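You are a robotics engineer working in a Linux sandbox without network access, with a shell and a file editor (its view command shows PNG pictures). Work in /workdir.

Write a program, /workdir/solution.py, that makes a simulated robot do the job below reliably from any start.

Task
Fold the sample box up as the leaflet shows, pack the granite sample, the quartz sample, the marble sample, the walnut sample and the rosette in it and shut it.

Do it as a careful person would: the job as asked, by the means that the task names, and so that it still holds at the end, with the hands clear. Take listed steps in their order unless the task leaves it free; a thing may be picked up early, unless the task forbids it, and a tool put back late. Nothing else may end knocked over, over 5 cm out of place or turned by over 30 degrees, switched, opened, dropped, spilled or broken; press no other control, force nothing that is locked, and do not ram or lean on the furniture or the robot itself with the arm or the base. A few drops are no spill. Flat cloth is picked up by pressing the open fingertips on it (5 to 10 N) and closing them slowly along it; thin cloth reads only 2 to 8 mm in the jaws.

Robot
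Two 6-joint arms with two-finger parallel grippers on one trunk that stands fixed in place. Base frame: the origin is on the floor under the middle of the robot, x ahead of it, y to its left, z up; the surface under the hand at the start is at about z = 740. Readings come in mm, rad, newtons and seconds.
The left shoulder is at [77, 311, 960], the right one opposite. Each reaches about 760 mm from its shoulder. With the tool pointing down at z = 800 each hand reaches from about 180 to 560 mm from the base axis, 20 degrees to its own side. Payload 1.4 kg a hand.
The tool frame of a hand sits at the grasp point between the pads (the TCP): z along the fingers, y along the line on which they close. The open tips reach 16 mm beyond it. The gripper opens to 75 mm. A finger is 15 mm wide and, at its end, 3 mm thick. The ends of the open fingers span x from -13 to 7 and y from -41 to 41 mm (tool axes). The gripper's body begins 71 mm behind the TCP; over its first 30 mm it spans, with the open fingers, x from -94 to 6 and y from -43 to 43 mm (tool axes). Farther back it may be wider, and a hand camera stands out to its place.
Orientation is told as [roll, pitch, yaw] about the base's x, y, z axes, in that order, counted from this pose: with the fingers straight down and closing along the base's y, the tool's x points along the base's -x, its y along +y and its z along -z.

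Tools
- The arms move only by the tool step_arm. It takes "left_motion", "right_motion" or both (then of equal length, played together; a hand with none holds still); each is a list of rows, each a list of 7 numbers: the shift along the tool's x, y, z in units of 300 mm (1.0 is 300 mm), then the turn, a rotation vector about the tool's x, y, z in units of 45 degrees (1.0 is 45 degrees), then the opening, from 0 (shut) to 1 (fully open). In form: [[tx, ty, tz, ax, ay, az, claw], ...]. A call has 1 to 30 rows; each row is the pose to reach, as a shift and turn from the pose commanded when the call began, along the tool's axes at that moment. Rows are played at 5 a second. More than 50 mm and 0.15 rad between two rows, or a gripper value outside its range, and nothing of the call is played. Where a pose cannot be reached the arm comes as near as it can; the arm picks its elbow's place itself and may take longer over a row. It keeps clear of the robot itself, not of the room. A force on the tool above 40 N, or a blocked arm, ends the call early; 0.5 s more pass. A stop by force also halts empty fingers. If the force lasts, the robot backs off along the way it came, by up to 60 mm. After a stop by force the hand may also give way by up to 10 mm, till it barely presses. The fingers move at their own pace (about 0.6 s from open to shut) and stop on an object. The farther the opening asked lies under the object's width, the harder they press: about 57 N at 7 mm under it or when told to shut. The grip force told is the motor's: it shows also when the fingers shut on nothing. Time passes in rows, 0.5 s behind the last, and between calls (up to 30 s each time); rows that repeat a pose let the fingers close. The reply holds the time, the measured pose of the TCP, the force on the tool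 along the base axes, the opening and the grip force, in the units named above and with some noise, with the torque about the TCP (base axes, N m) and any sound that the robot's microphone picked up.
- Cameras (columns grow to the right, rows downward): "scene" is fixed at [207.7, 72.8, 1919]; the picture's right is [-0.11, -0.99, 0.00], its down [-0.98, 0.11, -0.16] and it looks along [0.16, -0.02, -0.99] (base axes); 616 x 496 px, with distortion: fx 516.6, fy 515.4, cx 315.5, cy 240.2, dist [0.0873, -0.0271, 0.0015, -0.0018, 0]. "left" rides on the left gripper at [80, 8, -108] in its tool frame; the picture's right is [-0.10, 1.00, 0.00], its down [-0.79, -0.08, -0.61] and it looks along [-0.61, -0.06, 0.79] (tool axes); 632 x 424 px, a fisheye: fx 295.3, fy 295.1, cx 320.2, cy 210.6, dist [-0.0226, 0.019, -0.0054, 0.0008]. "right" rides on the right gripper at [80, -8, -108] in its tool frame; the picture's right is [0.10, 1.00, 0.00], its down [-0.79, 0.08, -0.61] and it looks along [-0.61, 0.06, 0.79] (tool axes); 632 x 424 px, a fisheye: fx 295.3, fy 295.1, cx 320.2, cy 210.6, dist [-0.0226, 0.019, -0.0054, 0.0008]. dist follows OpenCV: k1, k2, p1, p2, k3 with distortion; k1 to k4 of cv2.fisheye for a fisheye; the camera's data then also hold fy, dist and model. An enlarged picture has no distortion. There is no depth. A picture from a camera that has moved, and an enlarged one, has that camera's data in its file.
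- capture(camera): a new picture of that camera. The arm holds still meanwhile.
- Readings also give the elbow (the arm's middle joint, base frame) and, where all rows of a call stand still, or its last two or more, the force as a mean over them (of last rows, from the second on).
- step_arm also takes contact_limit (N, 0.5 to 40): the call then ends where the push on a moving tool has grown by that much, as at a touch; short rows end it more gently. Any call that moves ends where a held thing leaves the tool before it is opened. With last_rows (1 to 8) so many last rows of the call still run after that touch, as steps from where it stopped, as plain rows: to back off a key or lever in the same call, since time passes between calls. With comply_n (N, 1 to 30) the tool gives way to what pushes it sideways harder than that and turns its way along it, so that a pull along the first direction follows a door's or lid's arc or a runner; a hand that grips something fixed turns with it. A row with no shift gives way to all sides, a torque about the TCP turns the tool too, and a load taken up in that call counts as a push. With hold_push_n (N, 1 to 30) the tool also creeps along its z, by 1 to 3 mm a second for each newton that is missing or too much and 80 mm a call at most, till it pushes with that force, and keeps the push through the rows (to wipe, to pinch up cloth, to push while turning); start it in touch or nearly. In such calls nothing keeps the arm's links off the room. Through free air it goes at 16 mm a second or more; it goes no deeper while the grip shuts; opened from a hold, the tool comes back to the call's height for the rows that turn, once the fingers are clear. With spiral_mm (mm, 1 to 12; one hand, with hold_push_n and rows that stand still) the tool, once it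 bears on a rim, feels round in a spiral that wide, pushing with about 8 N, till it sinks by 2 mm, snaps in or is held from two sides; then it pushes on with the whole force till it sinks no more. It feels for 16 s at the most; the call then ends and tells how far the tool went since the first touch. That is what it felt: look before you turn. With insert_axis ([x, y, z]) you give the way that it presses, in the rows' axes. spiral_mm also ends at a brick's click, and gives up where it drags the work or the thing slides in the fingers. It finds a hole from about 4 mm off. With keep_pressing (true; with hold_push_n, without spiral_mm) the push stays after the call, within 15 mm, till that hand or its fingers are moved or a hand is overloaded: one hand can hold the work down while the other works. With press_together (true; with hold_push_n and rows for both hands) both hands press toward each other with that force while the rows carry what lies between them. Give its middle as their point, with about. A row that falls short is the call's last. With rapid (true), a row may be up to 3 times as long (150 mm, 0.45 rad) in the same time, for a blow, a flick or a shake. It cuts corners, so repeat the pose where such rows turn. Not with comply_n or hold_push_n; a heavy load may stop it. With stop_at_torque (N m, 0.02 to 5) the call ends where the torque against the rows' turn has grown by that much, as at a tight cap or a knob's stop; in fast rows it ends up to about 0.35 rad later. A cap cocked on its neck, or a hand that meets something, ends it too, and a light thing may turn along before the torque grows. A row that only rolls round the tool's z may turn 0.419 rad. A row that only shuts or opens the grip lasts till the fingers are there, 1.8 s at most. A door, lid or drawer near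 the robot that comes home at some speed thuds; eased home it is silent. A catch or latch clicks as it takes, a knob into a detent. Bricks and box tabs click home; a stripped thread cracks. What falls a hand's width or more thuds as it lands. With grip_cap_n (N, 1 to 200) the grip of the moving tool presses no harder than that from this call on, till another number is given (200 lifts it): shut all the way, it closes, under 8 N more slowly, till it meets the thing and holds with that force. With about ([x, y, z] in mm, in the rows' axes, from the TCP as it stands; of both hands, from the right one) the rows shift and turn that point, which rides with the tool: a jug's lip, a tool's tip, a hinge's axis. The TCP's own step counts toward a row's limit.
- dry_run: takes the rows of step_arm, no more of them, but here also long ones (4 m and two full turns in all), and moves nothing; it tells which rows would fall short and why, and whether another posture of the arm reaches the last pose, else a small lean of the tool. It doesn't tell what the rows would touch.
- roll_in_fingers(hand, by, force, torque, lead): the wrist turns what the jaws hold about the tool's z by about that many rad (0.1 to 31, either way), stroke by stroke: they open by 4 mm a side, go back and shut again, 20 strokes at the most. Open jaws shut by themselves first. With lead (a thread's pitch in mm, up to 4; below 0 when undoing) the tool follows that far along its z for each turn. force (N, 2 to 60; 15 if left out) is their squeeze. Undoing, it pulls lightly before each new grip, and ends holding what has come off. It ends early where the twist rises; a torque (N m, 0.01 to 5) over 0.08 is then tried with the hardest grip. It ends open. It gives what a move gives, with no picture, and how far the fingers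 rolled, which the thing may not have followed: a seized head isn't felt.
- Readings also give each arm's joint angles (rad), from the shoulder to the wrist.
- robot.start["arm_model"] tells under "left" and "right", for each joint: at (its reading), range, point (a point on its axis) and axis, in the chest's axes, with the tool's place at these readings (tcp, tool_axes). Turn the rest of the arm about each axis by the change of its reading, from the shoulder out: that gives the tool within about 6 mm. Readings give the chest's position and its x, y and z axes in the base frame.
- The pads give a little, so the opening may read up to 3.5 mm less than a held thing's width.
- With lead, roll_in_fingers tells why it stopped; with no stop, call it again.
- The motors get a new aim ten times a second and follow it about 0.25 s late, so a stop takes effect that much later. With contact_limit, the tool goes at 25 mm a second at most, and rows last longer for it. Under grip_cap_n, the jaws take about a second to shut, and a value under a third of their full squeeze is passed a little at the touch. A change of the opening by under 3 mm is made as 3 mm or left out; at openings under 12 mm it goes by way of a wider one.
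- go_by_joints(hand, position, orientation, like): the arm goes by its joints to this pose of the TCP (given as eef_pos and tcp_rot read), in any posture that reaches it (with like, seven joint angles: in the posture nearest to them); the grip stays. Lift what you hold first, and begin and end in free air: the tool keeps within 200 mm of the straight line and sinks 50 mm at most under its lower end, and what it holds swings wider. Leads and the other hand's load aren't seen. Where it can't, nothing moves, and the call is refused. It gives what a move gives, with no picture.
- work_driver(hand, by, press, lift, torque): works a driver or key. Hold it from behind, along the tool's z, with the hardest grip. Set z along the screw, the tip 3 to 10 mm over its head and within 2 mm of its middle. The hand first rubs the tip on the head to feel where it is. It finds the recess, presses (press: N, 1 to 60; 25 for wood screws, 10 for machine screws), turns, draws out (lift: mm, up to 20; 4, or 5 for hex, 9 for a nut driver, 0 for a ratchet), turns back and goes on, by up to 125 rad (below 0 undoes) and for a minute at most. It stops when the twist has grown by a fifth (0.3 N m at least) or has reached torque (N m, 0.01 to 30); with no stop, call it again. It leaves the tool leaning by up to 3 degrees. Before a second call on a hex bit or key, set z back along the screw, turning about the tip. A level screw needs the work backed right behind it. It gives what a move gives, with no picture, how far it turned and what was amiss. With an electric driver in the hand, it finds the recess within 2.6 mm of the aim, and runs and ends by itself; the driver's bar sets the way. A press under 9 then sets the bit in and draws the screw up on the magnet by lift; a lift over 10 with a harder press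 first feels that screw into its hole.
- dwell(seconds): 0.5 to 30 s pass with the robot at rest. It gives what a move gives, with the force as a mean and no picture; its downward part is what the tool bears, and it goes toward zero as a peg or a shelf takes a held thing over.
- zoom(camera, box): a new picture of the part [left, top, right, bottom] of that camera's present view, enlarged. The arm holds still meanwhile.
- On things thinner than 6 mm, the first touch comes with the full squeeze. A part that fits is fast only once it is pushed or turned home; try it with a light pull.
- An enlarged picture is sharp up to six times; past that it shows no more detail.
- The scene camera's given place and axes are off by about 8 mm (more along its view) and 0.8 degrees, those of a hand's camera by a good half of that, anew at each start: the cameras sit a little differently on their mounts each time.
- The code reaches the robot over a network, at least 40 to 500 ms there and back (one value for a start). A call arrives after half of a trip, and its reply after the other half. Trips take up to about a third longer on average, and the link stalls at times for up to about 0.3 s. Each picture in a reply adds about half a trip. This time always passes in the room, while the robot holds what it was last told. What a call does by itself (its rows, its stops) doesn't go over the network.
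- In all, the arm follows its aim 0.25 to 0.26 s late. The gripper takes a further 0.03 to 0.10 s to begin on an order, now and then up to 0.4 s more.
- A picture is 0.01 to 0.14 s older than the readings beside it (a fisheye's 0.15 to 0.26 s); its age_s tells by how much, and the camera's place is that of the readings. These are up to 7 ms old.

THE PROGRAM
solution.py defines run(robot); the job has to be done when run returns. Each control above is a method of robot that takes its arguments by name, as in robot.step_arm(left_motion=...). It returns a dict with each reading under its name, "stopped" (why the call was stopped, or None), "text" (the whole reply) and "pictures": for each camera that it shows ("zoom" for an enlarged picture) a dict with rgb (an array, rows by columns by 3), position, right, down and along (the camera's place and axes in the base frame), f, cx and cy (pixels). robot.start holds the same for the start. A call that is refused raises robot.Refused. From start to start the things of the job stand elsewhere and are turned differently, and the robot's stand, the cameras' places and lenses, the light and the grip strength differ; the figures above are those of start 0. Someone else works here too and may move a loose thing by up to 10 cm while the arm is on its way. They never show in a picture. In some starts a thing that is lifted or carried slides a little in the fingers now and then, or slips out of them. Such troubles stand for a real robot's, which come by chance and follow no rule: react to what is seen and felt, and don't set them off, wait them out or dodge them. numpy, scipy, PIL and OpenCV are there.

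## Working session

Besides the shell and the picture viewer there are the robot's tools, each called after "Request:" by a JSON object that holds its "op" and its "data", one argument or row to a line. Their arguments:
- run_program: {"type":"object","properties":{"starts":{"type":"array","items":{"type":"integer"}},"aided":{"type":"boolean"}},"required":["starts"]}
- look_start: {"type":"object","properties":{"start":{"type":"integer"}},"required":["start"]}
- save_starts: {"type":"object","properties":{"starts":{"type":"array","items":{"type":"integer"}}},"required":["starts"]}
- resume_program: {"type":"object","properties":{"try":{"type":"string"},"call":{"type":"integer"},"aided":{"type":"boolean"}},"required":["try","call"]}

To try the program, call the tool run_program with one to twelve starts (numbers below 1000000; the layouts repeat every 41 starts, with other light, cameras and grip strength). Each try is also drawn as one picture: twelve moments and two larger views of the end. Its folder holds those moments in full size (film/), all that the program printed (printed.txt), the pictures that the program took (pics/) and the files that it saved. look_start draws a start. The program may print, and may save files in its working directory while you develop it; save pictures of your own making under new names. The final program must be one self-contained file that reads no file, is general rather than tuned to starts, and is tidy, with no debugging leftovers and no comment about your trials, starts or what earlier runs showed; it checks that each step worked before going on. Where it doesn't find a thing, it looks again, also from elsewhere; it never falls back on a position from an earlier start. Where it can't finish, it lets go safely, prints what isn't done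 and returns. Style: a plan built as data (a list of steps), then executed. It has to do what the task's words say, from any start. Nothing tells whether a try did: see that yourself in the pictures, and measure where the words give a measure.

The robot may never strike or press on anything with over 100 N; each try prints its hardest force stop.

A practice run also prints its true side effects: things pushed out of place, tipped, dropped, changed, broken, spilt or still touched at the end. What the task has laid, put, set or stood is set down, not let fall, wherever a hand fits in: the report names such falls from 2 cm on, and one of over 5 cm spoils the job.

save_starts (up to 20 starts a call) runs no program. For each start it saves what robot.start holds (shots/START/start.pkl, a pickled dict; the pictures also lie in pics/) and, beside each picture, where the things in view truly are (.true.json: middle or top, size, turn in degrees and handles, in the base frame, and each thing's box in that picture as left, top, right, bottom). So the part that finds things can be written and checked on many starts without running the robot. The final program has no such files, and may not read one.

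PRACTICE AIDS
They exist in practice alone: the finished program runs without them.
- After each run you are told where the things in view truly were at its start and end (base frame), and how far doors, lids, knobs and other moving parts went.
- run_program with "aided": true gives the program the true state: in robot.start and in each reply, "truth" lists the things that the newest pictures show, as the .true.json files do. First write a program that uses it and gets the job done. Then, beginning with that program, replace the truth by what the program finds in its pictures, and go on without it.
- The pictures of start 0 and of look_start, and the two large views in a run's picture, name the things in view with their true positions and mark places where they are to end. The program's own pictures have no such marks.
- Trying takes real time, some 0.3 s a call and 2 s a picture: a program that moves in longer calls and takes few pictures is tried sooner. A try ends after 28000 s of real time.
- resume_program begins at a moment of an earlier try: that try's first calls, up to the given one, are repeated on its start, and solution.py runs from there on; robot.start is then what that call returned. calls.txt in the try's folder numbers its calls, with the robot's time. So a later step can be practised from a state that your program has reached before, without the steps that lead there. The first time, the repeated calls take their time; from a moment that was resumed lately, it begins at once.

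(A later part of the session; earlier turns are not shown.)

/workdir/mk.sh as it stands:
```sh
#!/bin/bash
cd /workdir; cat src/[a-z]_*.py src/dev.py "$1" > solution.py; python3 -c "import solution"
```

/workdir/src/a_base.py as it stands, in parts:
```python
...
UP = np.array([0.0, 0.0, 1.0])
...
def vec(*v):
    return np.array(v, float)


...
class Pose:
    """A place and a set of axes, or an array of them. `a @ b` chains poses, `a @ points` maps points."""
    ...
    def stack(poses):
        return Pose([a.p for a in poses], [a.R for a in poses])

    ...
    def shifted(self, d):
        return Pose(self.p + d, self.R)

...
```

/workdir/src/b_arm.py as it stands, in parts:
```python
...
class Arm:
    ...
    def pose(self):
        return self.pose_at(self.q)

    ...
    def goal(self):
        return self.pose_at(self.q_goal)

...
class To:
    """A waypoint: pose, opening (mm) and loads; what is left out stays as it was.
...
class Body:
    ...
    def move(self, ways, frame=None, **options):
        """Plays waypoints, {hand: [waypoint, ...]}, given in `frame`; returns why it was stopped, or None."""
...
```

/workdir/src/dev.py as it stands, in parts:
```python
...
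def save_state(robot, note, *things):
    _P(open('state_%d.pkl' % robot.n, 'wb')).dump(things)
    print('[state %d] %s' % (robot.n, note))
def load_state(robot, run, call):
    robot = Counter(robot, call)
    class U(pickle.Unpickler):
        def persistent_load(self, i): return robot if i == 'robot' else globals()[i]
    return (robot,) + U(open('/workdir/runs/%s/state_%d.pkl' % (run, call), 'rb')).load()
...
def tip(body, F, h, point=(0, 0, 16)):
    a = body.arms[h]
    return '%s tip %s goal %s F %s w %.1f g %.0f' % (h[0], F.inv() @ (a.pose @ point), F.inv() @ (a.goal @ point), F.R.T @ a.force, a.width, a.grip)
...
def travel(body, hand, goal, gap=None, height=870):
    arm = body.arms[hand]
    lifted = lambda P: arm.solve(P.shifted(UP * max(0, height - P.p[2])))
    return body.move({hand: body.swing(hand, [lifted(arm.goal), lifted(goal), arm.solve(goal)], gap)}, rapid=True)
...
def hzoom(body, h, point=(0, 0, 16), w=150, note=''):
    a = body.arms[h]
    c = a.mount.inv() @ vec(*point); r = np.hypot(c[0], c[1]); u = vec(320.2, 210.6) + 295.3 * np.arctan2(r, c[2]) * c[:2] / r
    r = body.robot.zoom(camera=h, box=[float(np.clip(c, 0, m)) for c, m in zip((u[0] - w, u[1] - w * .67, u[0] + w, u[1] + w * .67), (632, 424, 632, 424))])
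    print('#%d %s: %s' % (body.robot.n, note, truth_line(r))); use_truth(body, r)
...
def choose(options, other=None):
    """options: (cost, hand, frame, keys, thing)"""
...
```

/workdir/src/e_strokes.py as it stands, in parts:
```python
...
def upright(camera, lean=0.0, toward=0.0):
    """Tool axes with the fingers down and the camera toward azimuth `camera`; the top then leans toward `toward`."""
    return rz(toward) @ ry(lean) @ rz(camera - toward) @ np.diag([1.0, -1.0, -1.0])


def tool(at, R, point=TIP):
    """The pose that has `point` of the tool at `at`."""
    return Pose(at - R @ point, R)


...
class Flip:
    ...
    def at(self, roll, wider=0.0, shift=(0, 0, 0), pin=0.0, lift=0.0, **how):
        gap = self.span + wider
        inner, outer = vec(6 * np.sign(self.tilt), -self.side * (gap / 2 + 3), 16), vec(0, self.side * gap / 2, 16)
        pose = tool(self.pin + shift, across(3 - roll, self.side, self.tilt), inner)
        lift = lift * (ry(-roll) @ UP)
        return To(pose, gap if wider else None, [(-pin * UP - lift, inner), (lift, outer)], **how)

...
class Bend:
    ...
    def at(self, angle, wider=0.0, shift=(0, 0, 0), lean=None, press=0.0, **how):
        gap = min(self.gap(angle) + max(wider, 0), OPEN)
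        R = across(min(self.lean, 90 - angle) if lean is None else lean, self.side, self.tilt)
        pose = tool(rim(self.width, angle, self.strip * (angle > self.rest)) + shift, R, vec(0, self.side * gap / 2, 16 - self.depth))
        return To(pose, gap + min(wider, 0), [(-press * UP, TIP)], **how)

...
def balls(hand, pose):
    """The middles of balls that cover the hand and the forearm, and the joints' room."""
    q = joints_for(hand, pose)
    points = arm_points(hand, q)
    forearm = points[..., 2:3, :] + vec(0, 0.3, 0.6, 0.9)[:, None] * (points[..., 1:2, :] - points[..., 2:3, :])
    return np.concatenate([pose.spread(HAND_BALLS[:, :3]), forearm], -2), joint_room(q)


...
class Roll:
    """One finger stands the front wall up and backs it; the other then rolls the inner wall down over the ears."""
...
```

```bash
cd /workdir
cat > exp/e19.py <<'EOF'
def run(robot):
    robot, body = load_state(robot, '042_start39', 195)
    h, s, t = 'left', 1, 0
    B = body.B; arm = body.arms[h]
    P = lambda: print(tip(body, B, h, (0, s * body.arms[h].width / 2, 16)))
    f = Roll(s, t, 50, lean=65)
    for lean, gap, down, cap in ((0, 0, 12, 200), (-8, 0, 22, 40), (-16, 0, 24, 41), (-24, 0, 26, 40), (0, 0, 32, 15)):
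        w = f.at(-83, 34, lean, 9, back=(0, -down / 2), lead=(0, -down / 2), rows=4); w.gap = gap
        body.move({h: [w, To(rows=3)]}, B, grip_cap_n=cap)
        P(); hzoom(body, h, w=120, note='%d' % lean)
        save_state(robot, '', body)
    body.move({h: [To(gap=30, loads=[], rows=3)]}, grip_cap_n=200)
    P(); hzoom(body, h, w=120, note='open')
EOF
./mk.sh exp/e19.py
```

```text
(no output)
```

Request:
{"op": "resume_program", "data": {
  "try": "042_start39",
  "call": 195,
  "aided": true
}}

```text
start 39: the program ran to its end; ended at 436 s after 12 calls; force stops 1, the hardest at 52 N; side effects: sample box inner is still touched; sample box right side is still touched; picture: runs/043_start39/film.png
truly, at the start (base frame, mm): sample box middle [420.0, -113.0, 741.0], turned -165.0 degrees; granite sample middle [377.0, 186.0, 750.0], turned 70.0 degrees; sample box inside top [420.0, -114.0, 743.0], turned -165.0 degrees; quartz sample middle [477.0, 130.0, 750.0], turned -102.0 degrees; marble sample middle [259.0, 308.0, 750.0], turned 135.0 degrees; walnut sample middle [607.0, 226.0, 749.0], turned -94.0 degrees; rosette middle [506.0, 245.0, 750.0], turned -142.0 degrees; sample box right front ear middle [275.0, -39.0, 741.0], turned to -0.0 degrees (shut 90.0, open 0.0); sample box inner wall middle [378.0, 47.0, 741.0], turned to -0.0 degrees (shut 90.0, open 0.0); sample box right side middle [301.0, -143.0, 741.0], turned to 0.0 degrees (shut 90.0, open 0.0); sample box front wall middle [393.0, -9.0, 741.0], turned to -0.0 degrees (shut 90.0, open 0.0); sample box wall top middle [386.0, 19.0, 741.0], turned to -0.0 degrees (shut 90.0, open 0.0); sample box left front ear middle [511.0, 22.0, 741.0], turned to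 -0.0 degrees (shut 90.0, open 0.0); sample box right back ear middle [328.0, -246.0, 741.0], turned to 0.0 degrees (shut 90.0, open 0.0); sample box back wall middle [447.0, -216.0, 741.0], turned to -0.0 degrees (shut 90.0, open 0.0); sample box left side middle [538.0, -82.0, 741.0], turned to 0.0 degrees (shut 90.0, open 0.0)
truly, at the end (base frame, mm): sample box middle [387.0, -83.0, 743.0], turned -167.0 degrees; granite sample middle [377.0, 186.0, 750.0], turned 70.0 degrees; sample box inside top [387.0, -85.0, 744.0], turned -167.0 degrees; quartz sample middle [477.0, 130.0, 750.0], turned -102.0 degrees; walnut sample middle [607.0, 226.0, 749.0], turned -94.0 degrees; rosette middle [506.0, 245.0, 750.0], turned -142.0 degrees; sample box inner wall middle [372.0, -17.0, 776.0], turned to 109.5 degrees (shut 90.0, open 0.0); sample box front wall middle [369.0, -3.0, 769.0], turned to 89.1 degrees (shut 90.0, open 0.0); sample box wall top middle [370.0, -6.0, 797.0], turned to 48.3 degrees (shut 90.0, open 0.0); sample box right side middle [294.0, -104.0, 769.0], turned to 91.9 degrees (shut 90.0, open 0.0); sample box right front ear middle [305.0, -21.0, 769.0], turned to 89.6 degrees (shut 90.0, open 0.0); sample box right back ear middle [317.0, -208.0, 768.0], turned to 0.0 degrees (shut 90.0, open 0.0); sample box back wall middle [410.0, -188.0, 742.0], turned to 0.6 degrees (shut 90.0, open 0.0); sample box left side middle [482.0, -62.0, 768.0], turned to 87.1 degrees (shut 90.0, open 0.0); sample box right lid wing middle [324.0, -315.0, 743.0], turned to 0.3 degrees (shut 90.0, open 0.0); sample box lid middle [433.0, -287.0, 742.0], turned to -0.0 degrees (shut 90.0, open 0.0)
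truly, parts that move: sample box right front ear turns from 90 (shut) to 0 (open) degrees: -0 at the start, -0 to 105.1 on the way, 89.6 at the end; sample box inner wall turns from 90 (shut) to 0 (open) degrees: -0 at the start, -0 to 125.2 on the way, 109.5 at the end; sample box right side turns from 90 (shut) to 0 (open) degrees: 0 at the start, 0 to 92.1 on the way, 91.9 at the end; sample box front wall turns from 90 (shut) to 0 (open) degrees: -0 at the start, -0 to 90.6 on the way, 89.1 at the end; sample box wall top turns from 90 (shut) to 0 (open) degrees: -0 at the start, -0.3 to 59.2 on the way, 48.3 at the end; sample box left front ear turns from 90 (shut) to 0 (open) degrees: -0 at the start, -0 to 100.2 on the way, 89.5 at the end; sample box right back ear turns from 90 (shut) to 0 (open) degrees: 0 at the start, 0 to 0 on the way, 0 at the end; sample box back wall turns from 90 (shut) to 0 (open) degrees: -0 at the start, -0.7 to 1 on the way, 0.6 at the end
l tip [ -1.8 -82.7  32.2] goal [  0.1 -82.7  34. ] F [-0.5  1.3 10.6] w 8.2 g 54
#197 0: box [377, -81, 741] y-165 t0 WT=55 IW=124 FW=91 RS=92 LFE=90 RFE=90 LS=88
[state 197] 
l tip [ -0.4 -83.9  30.1] goal [  0.  -83.6  34.1] F [ 1.2 -2.5 20.6] w 10.0 g 34
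#199 -8: box [377, -81, 741] y-165 t0 WT=59 IW=121 FW=90 RS=92 LFE=90 RFE=90 LS=88
[state 199] 
l tip [ -5.  -79.1  30. ] goal [  0.  -84.8  34.5] F [  2.1 -14.6  21.6] w 12.5 g 47
#201 -16: box [381, -85, 741] y-167 t0 WT=59 IW=120 FW=90 RS=92 LFE=90 RFE=90 LS=88
[state 201] 
  <202 step_arm: stopped in row 5 (left hand): the force on the tool passed its limit at 52 N (the readings are from after the stop) (hand on the other arm); the commanded pose is now the measured one | stops so far: 1, the hardest at 52 N / stopped in row 5 (left hand): the force on the tool passed its limit at 52 N (the readings are from after the stop) (hand on the other arm); the commanded pose is now the measured one>
l tip [-12.3 -77.6  39. ] goal [-12.3 -77.6  39. ] F [  4.4 -16.3   2.8] w 13.4 g 29
#203 -24: box [385, -86, 744] y-169 t1 WT=59 IW=120 FW=90 RS=92 LFE=90 RFE=90 BW=1 LS=88
[state 203] 
  <204 step_arm: None | stops so far: 1, the hardest at 52 N>
l tip [-10.5 -80.1  -1.8] goal [  0.1 -83.1  34. ] F [-1.4  3.7 19. ] w 9.1 g 14
#205 0: box [387, -86, 742] y-167 t0 FW=90 IW=120 WT=59 RS=92 LFE=90 RFE=90 BW=-1 LS=88
[state 205] 
  <206 step_arm: None | stops so far: 1, the hardest at 52 N>
l tip [  0.2 -86.7  23.9] goal [  0.1 -93.5  34. ] F [ 1.7 -1.2 -1.5] w 29.6 g 0
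#207 open: box [387, -83, 743] y-167 t1 IW=110 FW=89 WT=48 RS=92 RFE=90 LFE=90 LS=87
```

```bash
cd /workdir
cat > exp/e20.py <<'EOF'
def run(robot):
    robot, body = load_state(robot, '042_start39', 183)
    h, s, t = 'left', 1, 0
    B = body.B; arm = body.arms[h]
    P = lambda: print(tip(body, B, h, (0, s * body.arms[h].width / 2, 16)))
    f = Roll(s, t, 50, lean=65)
    for z, lean, gap, order, back, lead, cap in ((25, 60, 40, 40, (6, -3), (0, -3), 200), (21, 52, 36, 36, (5, -5), (0, -6), 200), (22, 42, 29, 28, (4, -5), (0, -12), 200), (24, 32, 24, 0, (2, -5), (0, -16), 40),
                                      (26, 22, 19, 0, (0, -5), (0, -20), 41), (28, 12, 14, 0, (0, -5), (0, -22), 40), (30, 2, 10, 0, (0, -5), (0, -22), 41)):
        w = f.at(-83, z, lean, gap, back=back, lead=lead, rows=3); w.gap = order
        body.move({h: [w]}, B, grip_cap_n=cap)
        P(); hzoom(body, h, w=150, note='%d' % lean)
        save_state(robot, '', body)
    body.move({h: [To(gap=40, loads=[], rows=3)]}, grip_cap_n=200)
    P(); hzoom(body, h, w=120, note='open')
EOF
./mk.sh exp/e20.py
```

```text
(no output)
```

Request:
{"op": "resume_program", "data": {
  "try": "042_start39",
  "call": 183,
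  "aided": true
}}

```text
start 39: the program ran to its end; ended at 425 s after 16 calls; force stops 0; side effects: sample box inner is still touched; sample box right side is still touched; picture: runs/044_start39/film.png
truly, at the start (base frame, mm): sample box middle [420.0, -113.0, 741.0], turned -165.0 degrees; granite sample middle [377.0, 186.0, 750.0], turned 70.0 degrees; sample box inside top [420.0, -114.0, 743.0], turned -165.0 degrees; quartz sample middle [477.0, 130.0, 750.0], turned -102.0 degrees; marble sample middle [259.0, 308.0, 750.0], turned 135.0 degrees; walnut sample middle [607.0, 226.0, 749.0], turned -94.0 degrees; rosette middle [506.0, 245.0, 750.0], turned -142.0 degrees; sample box right front ear middle [275.0, -39.0, 741.0], turned to -0.0 degrees (shut 90.0, open 0.0); sample box inner wall middle [378.0, 47.0, 741.0], turned to -0.0 degrees (shut 90.0, open 0.0); sample box right side middle [301.0, -143.0, 741.0], turned to 0.0 degrees (shut 90.0, open 0.0); sample box front wall middle [393.0, -9.0, 741.0], turned to -0.0 degrees (shut 90.0, open 0.0); sample box wall top middle [386.0, 19.0, 741.0], turned to -0.0 degrees (shut 90.0, open 0.0); sample box left front ear middle [511.0, 22.0, 741.0], turned to -0.0 degrees (shut 90.0, open 0.0); sample box right back ear middle [328.0, -246.0, 741.0], turned to 0.0 degrees (shut 90.0, open 0.0); sample box back wall middle [447.0, -216.0, 741.0], turned to -0.0 degrees (shut 90.0, open 0.0); sample box left side middle [538.0, -82.0, 741.0], turned to 0.0 degrees (shut 90.0, open 0.0)
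truly, at the end (base frame, mm): sample box middle [377.0, -75.0, 742.0], turned -165.0 degrees; granite sample middle [377.0, 186.0, 750.0], turned 70.0 degrees; sample box inside top [378.0, -77.0, 743.0], turned -165.0 degrees; quartz sample middle [477.0, 130.0, 750.0], turned -102.0 degrees; walnut sample middle [607.0, 226.0, 749.0], turned -94.0 degrees; rosette middle [506.0, 245.0, 750.0], turned -142.0 degrees; sample box inner wall middle [361.0, -13.0, 779.0], turned to 107.3 degrees (shut 90.0, open 0.0); sample box front wall middle [356.0, 4.0, 768.0], turned to 88.3 degrees (shut 90.0, open 0.0); sample box wall top middle [356.0, 3.0, 796.0], turned to 37.0 degrees (shut 90.0, open 0.0); sample box right side middle [285.0, -100.0, 768.0], turned to 92.0 degrees (shut 90.0, open 0.0); sample box right back ear middle [313.0, -203.0, 767.0], turned to 0.0 degrees (shut 90.0, open 0.0); sample box right front ear middle [293.0, -17.0, 767.0], turned to 89.6 degrees (shut 90.0, open 0.0); sample box left side middle [472.0, -49.0, 767.0], turned to 86.4 degrees (shut 90.0, open 0.0); sample box back wall middle [405.0, -178.0, 741.0], turned to 0.3 degrees (shut 90.0, open 0.0); sample box right lid wing middle [325.0, -309.0, 742.0], turned to 0.3 degrees (shut 90.0, open 0.0); sample box lid middle [432.0, -277.0, 742.0], turned to -0.0 degrees (shut 90.0, open 0.0)
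truly, parts that move: sample box right front ear turns from 90 (shut) to 0 (open) degrees: -0 at the start, -0 to 105.1 on the way, 89.6 at the end; sample box inner wall turns from 90 (shut) to 0 (open) degrees: -0 at the start, -0 to 123.8 on the way, 107.3 at the end; sample box right side turns from 90 (shut) to 0 (open) degrees: 0 at the start, 0 to 92.1 on the way, 92 at the end; sample box front wall turns from 90 (shut) to 0 (open) degrees: -0 at the start, -0 to 90.6 on the way, 88.3 at the end; sample box wall top turns from 90 (shut) to 0 (open) degrees: -0 at the start, -0.3 to 53.1 on the way, 37 at the end; sample box left front ear turns from 90 (shut) to 0 (open) degrees: -0 at the start, -0 to 100.2 on the way, 89.4 at the end; sample box right back ear turns from 90 (shut) to 0 (open) degrees: 0 at the start, 0 to 0 on the way, 0 at the end; sample box back wall turns from 90 (shut) to 0 (open) degrees: -0 at the start, -0.2 to 0.3 on the way, 0.3 at the end
l tip [ -0.3 -80.8  23.4] goal [  0. -83.  25.] F [ 0.8 -3.6  1.6] w 39.8 g 2
#185 60: box [375, -78, 741] y-166 t0 WT=4 FW=90 IW=93 RS=92 LFE=92 RFE=90 LS=79
[state 185] 
l tip [ -0.5 -81.6  23.6] goal [  0.  -83.5  20.4] F [-0.4 -5.4  6.9] w 37.4 g 3
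#187 52: box [375, -79, 741] y-166 t0 WT=5 FW=90 IW=97 RS=92 LFE=92 RFE=90 LS=80
[state 187] 
l tip [  1.5 -82.7  26.2] goal [  0.1 -83.1  22. ] F [-1.2 -5.4 15.2] w 29.0 g 11
#189 42: box [375, -79, 741] y-166 t0 WT=8 FW=90 IW=108 RS=92 LFE=90 RFE=90 LS=82
[state 189] 
l tip [  3.6 -85.   28.1] goal [  0.1 -82.6  24.2] F [-1.5 -4.3 23.9] w 22.9 g 27
#191 32: box [375, -79, 741] y-166 t0 WT=14 IW=114 FW=90 RS=92 LFE=90 RFE=90 LS=83
[state 191] 
l tip [  5.2 -87.7  25.6] goal [  0.1 -82.6  26.2] F [-0.4 -1.3 25.6] w 17.9 g 32
#193 22: box [375, -79, 741] y-166 t0 WT=22 IW=120 FW=90 RS=92 LFE=90 RFE=90 LS=85
[state 193] 
l tip [  4.1 -87.7  25.6] goal [  0.1 -82.8  28. ] F [ 2.  -1.3 27. ] w 13.4 g 28
#195 12: box [375, -79, 741] y-166 t0 WT=36 IW=124 FW=90 RS=92 LFE=90 RFE=90 LS=86
[state 195] 
l tip [  1.1 -84.1  28.8] goal [  0.1 -82.3  30. ] F [ 0.4 -0.3 27.9] w 8.4 g 53
#197 2: box [375, -79, 741] y-165 t0 WT=53 IW=124 FW=91 RS=92 LFE=90 RFE=90 LS=87
[state 197] 
l tip [ -0.4 -92.8  19.9] goal [  0.1 -98.5  29.4] F [ 1.4 -1.3 -1.4] w 40.6 g 1
#199 open: box [377, -75, 742] y-165 t0 IW=107 FW=88 WT=37 RS=92 RFE=90 LFE=89 LS=86
```

```bash
cd /workdir && cat > exp/e21.py <<'EOF'
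def run(robot):
    robot, body = load_state(robot, '044_start39', 197)
    h, s, t = 'left', 1, 0
    B = body.B; arm = body.arms[h]; r = body.arms['right']
    P = lambda: print(tip(body, B, h, (0, s * body.arms[h].width / 2, 16)), '|', tip(body, B, 'right'))
    f = Roll(s, t, 50, lean=65)
    body.move({h: [f.at(-83, 28, 6, 12, back=(0, -4), lead=(0, -4), rows=3)]}, B, grip_cap_n=200)
    body.move({'right': [To(gap=36, loads=[], rows=3), To(r.goal.shifted(60 * UP))]})
    P(); hzoom(body, h, w=150, note='loose')
    other = balls(h, Pose.stack([arm.goal]))[0]
    def press(x, cam, lean, toward, height, n=0, **how):
        R = upright(cam, lean, toward); c = vec(0, -4.5 * np.sign(R[2, 1]), 7)
        return To(tool(vec(x, -76, 57 + height), R, c), 0, [(n * vec(0, 0.2, -1), c)], **how)
    _, k, _ = choose([(abs(l - 55) / 3 + abs(t - 90) / 5, 'right', B, [press(x, t + c, l, t, z) for z in (0, 25)], (x, t + c, l, t)) for x in (-70, 50, 70) for c in (90, -90) for l in (50, 55, 62) for t in (70, 90, 110)], other)
    travel(body, 'right', B @ press(*k, 40).pose.shifted(vec(0, 50, 0)), 0, 840)
    body.move({'right': [press(*k, 20), press(*k, 0, speed=60)]}, B)
    P(); hzoom(body, 'right', w=150, note='touch')
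    save_state(robot, '', body)
    for n in (10, 20, 30):
        body.move({'right': [press(*k, -2, n, rows=3), To(rows=3)]}, B)
        P(); hzoom(body, 'right', w=150, note='%d' % n)
    save_state(robot, '', body)
    body.move({'right': [press(*k, 0), press(*k, 25)]}, B)
    body.move({h: [To(gap=40, loads=[], rows=3)]})
    P(); hzoom(body, h, w=120, note='open')
EOF
./mk.sh exp/e21.py
```

```text
(no output)
```

Request:
{"op": "resume_program", "data": {
  "try": "044_start39",
  "call": 197,
  "aided": true
}}

```text
start 39: the program ran to its end; ended at 440 s after 15 calls; force stops 0; side effects: sample box front is still touched; sample box inner is still touched; picture: runs/045_start39/film.png
truly, at the start (base frame, mm): sample box middle [420.0, -113.0, 741.0], turned -165.0 degrees; granite sample middle [377.0, 186.0, 750.0], turned 70.0 degrees; sample box inside top [420.0, -114.0, 743.0], turned -165.0 degrees; quartz sample middle [477.0, 130.0, 750.0], turned -102.0 degrees; marble sample middle [259.0, 308.0, 750.0], turned 135.0 degrees; walnut sample middle [607.0, 226.0, 749.0], turned -94.0 degrees; rosette middle [506.0, 245.0, 750.0], turned -142.0 degrees; sample box right front ear middle [275.0, -39.0, 741.0], turned to -0.0 degrees (shut 90.0, open 0.0); sample box inner wall middle [378.0, 47.0, 741.0], turned to -0.0 degrees (shut 90.0, open 0.0); sample box right side middle [301.0, -143.0, 741.0], turned to 0.0 degrees (shut 90.0, open 0.0); sample box front wall middle [393.0, -9.0, 741.0], turned to -0.0 degrees (shut 90.0, open 0.0); sample box wall top middle [386.0, 19.0, 741.0], turned to -0.0 degrees (shut 90.0, open 0.0); sample box left front ear middle [511.0, 22.0, 741.0], turned to -0.0 degrees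 (shut 90.0, open 0.0); sample box right back ear middle [328.0, -246.0, 741.0], turned to 0.0 degrees (shut 90.0, open 0.0); sample box back wall middle [447.0, -216.0, 741.0], turned to -0.0 degrees (shut 90.0, open 0.0); sample box left side middle [538.0, -82.0, 741.0], turned to 0.0 degrees (shut 90.0, open 0.0)
truly, at the end (base frame, mm): sample box middle [378.0, -77.0, 743.0], turned -166.0 degrees; granite sample middle [377.0, 186.0, 750.0], turned 70.0 degrees; sample box inside top [378.0, -79.0, 744.0], turned -166.0 degrees; quartz sample middle [477.0, 130.0, 750.0], turned -102.0 degrees; marble sample middle [259.0, 308.0, 750.0], turned 135.0 degrees; walnut sample middle [607.0, 226.0, 749.0], turned -94.0 degrees; rosette middle [506.0, 245.0, 750.0], turned -142.0 degrees; sample box inner wall middle [363.0, -18.0, 785.0], turned to 92.3 degrees (shut 90.0, open 0.0); sample box wall top middle [358.0, 3.0, 798.0], turned to 37.6 degrees (shut 90.0, open 0.0); sample box front wall middle [357.0, 3.0, 770.0], turned to 86.1 degrees (shut 90.0, open 0.0); sample box right front ear middle [292.0, -18.0, 772.0], turned to 89.1 degrees (shut 90.0, open 0.0); sample box right side middle [283.0, -102.0, 768.0], turned to 85.7 degrees (shut 90.0, open 0.0); sample box left side middle [473.0, -53.0, 768.0], turned to 85.7 degrees (shut 90.0, open 0.0); sample box back wall middle [405.0, -181.0, 742.0], turned to 0.6 degrees (shut 90.0, open 0.0); sample box right back ear middle [309.0, -205.0, 767.0], turned to 0.0 degrees (shut 90.0, open 0.0); sample box left back ear middle [500.0, -156.0, 767.0], turned to 0.1 degrees (shut 90.0, open 0.0)
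truly, parts that move: sample box right front ear turns from 90 (shut) to 0 (open) degrees: -0 at the start, -0 to 90 on the way, 89.1 at the end; sample box inner wall turns from 90 (shut) to 0 (open) degrees: -0 at the start, -0 to 124.8 on the way, 92.3 at the end; sample box right side turns from 90 (shut) to 0 (open) degrees: 0 at the start, 0 to 92.1 on the way, 85.7 at the end; sample box front wall turns from 90 (shut) to 0 (open) degrees: -0 at the start, -0 to 90.6 on the way, 86.1 at the end; sample box wall top turns from 90 (shut) to 0 (open) degrees: -0 at the start, -0 to 56.5 on the way, 37.6 at the end; sample box left front ear turns from 90 (shut) to 0 (open) degrees: -0 at the start, -0 to -0 on the way, -0 at the end; sample box right back ear turns from 90 (shut) to 0 (open) degrees: 0 at the start, 0 to 0 on the way, 0 at the end; sample box back wall turns from 90 (shut) to 0 (open) degrees: -0 at the start, -0.2 to 0.6 on the way, 0.6 at the end
l tip [ -0.8 -86.2  12.7] goal [  0.1 -83.3  28. ] F [1.2 0.2 2.2] w 12.4 g 5 | r tip [94.  43.4 88.3] goal [95.1 43.2 88.7] F [-0.5  1.2 -2.8] w 35.6 g 0
#200 loose: box [376, -77, 742] y-165 t0 FW=90 IW=122 WT=51 RFE=90 RS=92 LS=88
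chose right (50, -20, 62, 70) room 2
l tip [ -0.6 -87.   12.7] goal [  0.1 -83.3  28. ] F [0.6 2.6 0.8] w 12.4 g 4 | r tip [ 45.4 -86.   58.4] goal [ 46.6 -85.4  56.7] F [3.  0.8 3.2] w 0.0 g 41
#203 touch: box [375, -76, 742] y-165 t0 FW=90 IW=122 WT=52 RFE=90 RS=92 LS=88
[state 203] 
l tip [ -0.6 -87.1  12.7] goal [  0.1 -83.2  28. ] F [-0.5  2.7 -0.4] w 12.2 g 4 | r tip [ 44.7 -83.6  55.6] goal [ 46.6 -85.4  54.7] F [ 0.9 -1.6 12.2] w 0.0 g 41
#205 10: box [375, -75, 742] y-165 t0 FW=90 IW=122 WT=53 RFE=90 RS=90 LS=88
  <206 step_arm: stopped in row 4 (left hand): the held thing left the tool; the commanded pose is now the measured one | stopped in row 4 (left hand): the held thing left the tool; the commanded pose is now the measured one>
l tip [ -0.9 -85.   13.2] goal [  0.1 -83.2  28. ] F [ 0.  -0.6 -0.2] w 12.2 g 4 | r tip [ 45.9 -87.7  64.4] goal [ 45.9 -87.7  64.4] F [-0.  -0.4 -0.5] w 0.0 g 42
#207 20: box [376, -76, 742] y-165 t0 FW=90 IW=119 WT=56 RFE=90 RS=88 LS=88
  <208 step_arm: stopped in row 5 (left hand): the held thing left the tool; the commanded pose is now the measured one | right hand out of reach, approached as far as the arm can: row 4 (row 4: the arm would meet the robot's body; short by 4.0 mm and 0.017 rad) / stopped in row 5 (left hand): the held thing left the tool; the commanded pose is now the measured one>
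l tip [ -0.5 -84.7  13.1] goal [  0.1 -83.2  28. ] F [-0.2  1.1  0.8] w 12.2 g 3 | r tip [ 45.6 -87.2  63.8] goal [ 45.6 -87.2  63.8] F [-0.3 -0.7 -1. ] w 0.0 g 42
#209 30: box [376, -76, 742] y-165 t0 FW=90 IW=119 WT=56 RFE=90 RS=88 LS=88
[state 209] 
l tip [ -3.2 -84.6  29.6] goal [  0.1 -97.   26.5] F [-4.4  6.  -2. ] w 39.8 g 1 | r tip [ 50.4 -81.2  69.8] goal [ 46.6 -85.4  81.7] F [-0.7  0.3 -1.1] w 0.0 g 42
#212 open: box [378, -77, 743] y-166 t1 IW=92 WT=38 FW=86 RFE=89 RS=86 LS=86
```

```bash
cd /workdir && ls src exp runs | head -120 && wc -l src/*.py
```

```text
exp:
e1.py
e10.py
e11.py
e12.py
e13.py
e14.py
e15.py
e16.py
e17.py
e18.py
e19.py
e2.py
e20.py
e21.py
e3.py
e4.py
e5.py
e6.py
e7.py
e8.py
e9.py

runs:
004_start0
005_start4
006_start0
007_start32
007_start39
008_start39
009_start39
010_start39
011_start39
012_start39
013_start39
014_start39
015_start39
016_start39
017_start39
018_start39
019_start39
020_start39
021_start39
022_start39
023_start39
024_start39
025_start39
026_start39
027_start39
028_start39
029_start39
030_start39
031_start39
032_start39
033_start39
034_start39
035_start39
036_start39
037_start39
038_start39
039_start39
040_start39
041_start39
042_start39
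043_start39
044_start39
045_start39

src:
a_base.py
b_arm.py
c_box.py
d_view.py
dev.py
e_strokes.py
  192 src/a_base.py
  160 src/b_arm.py
   64 src/c_box.py
  133 src/d_view.py
  202 src/dev.py
  225 src/e_strokes.py
  976 total
```

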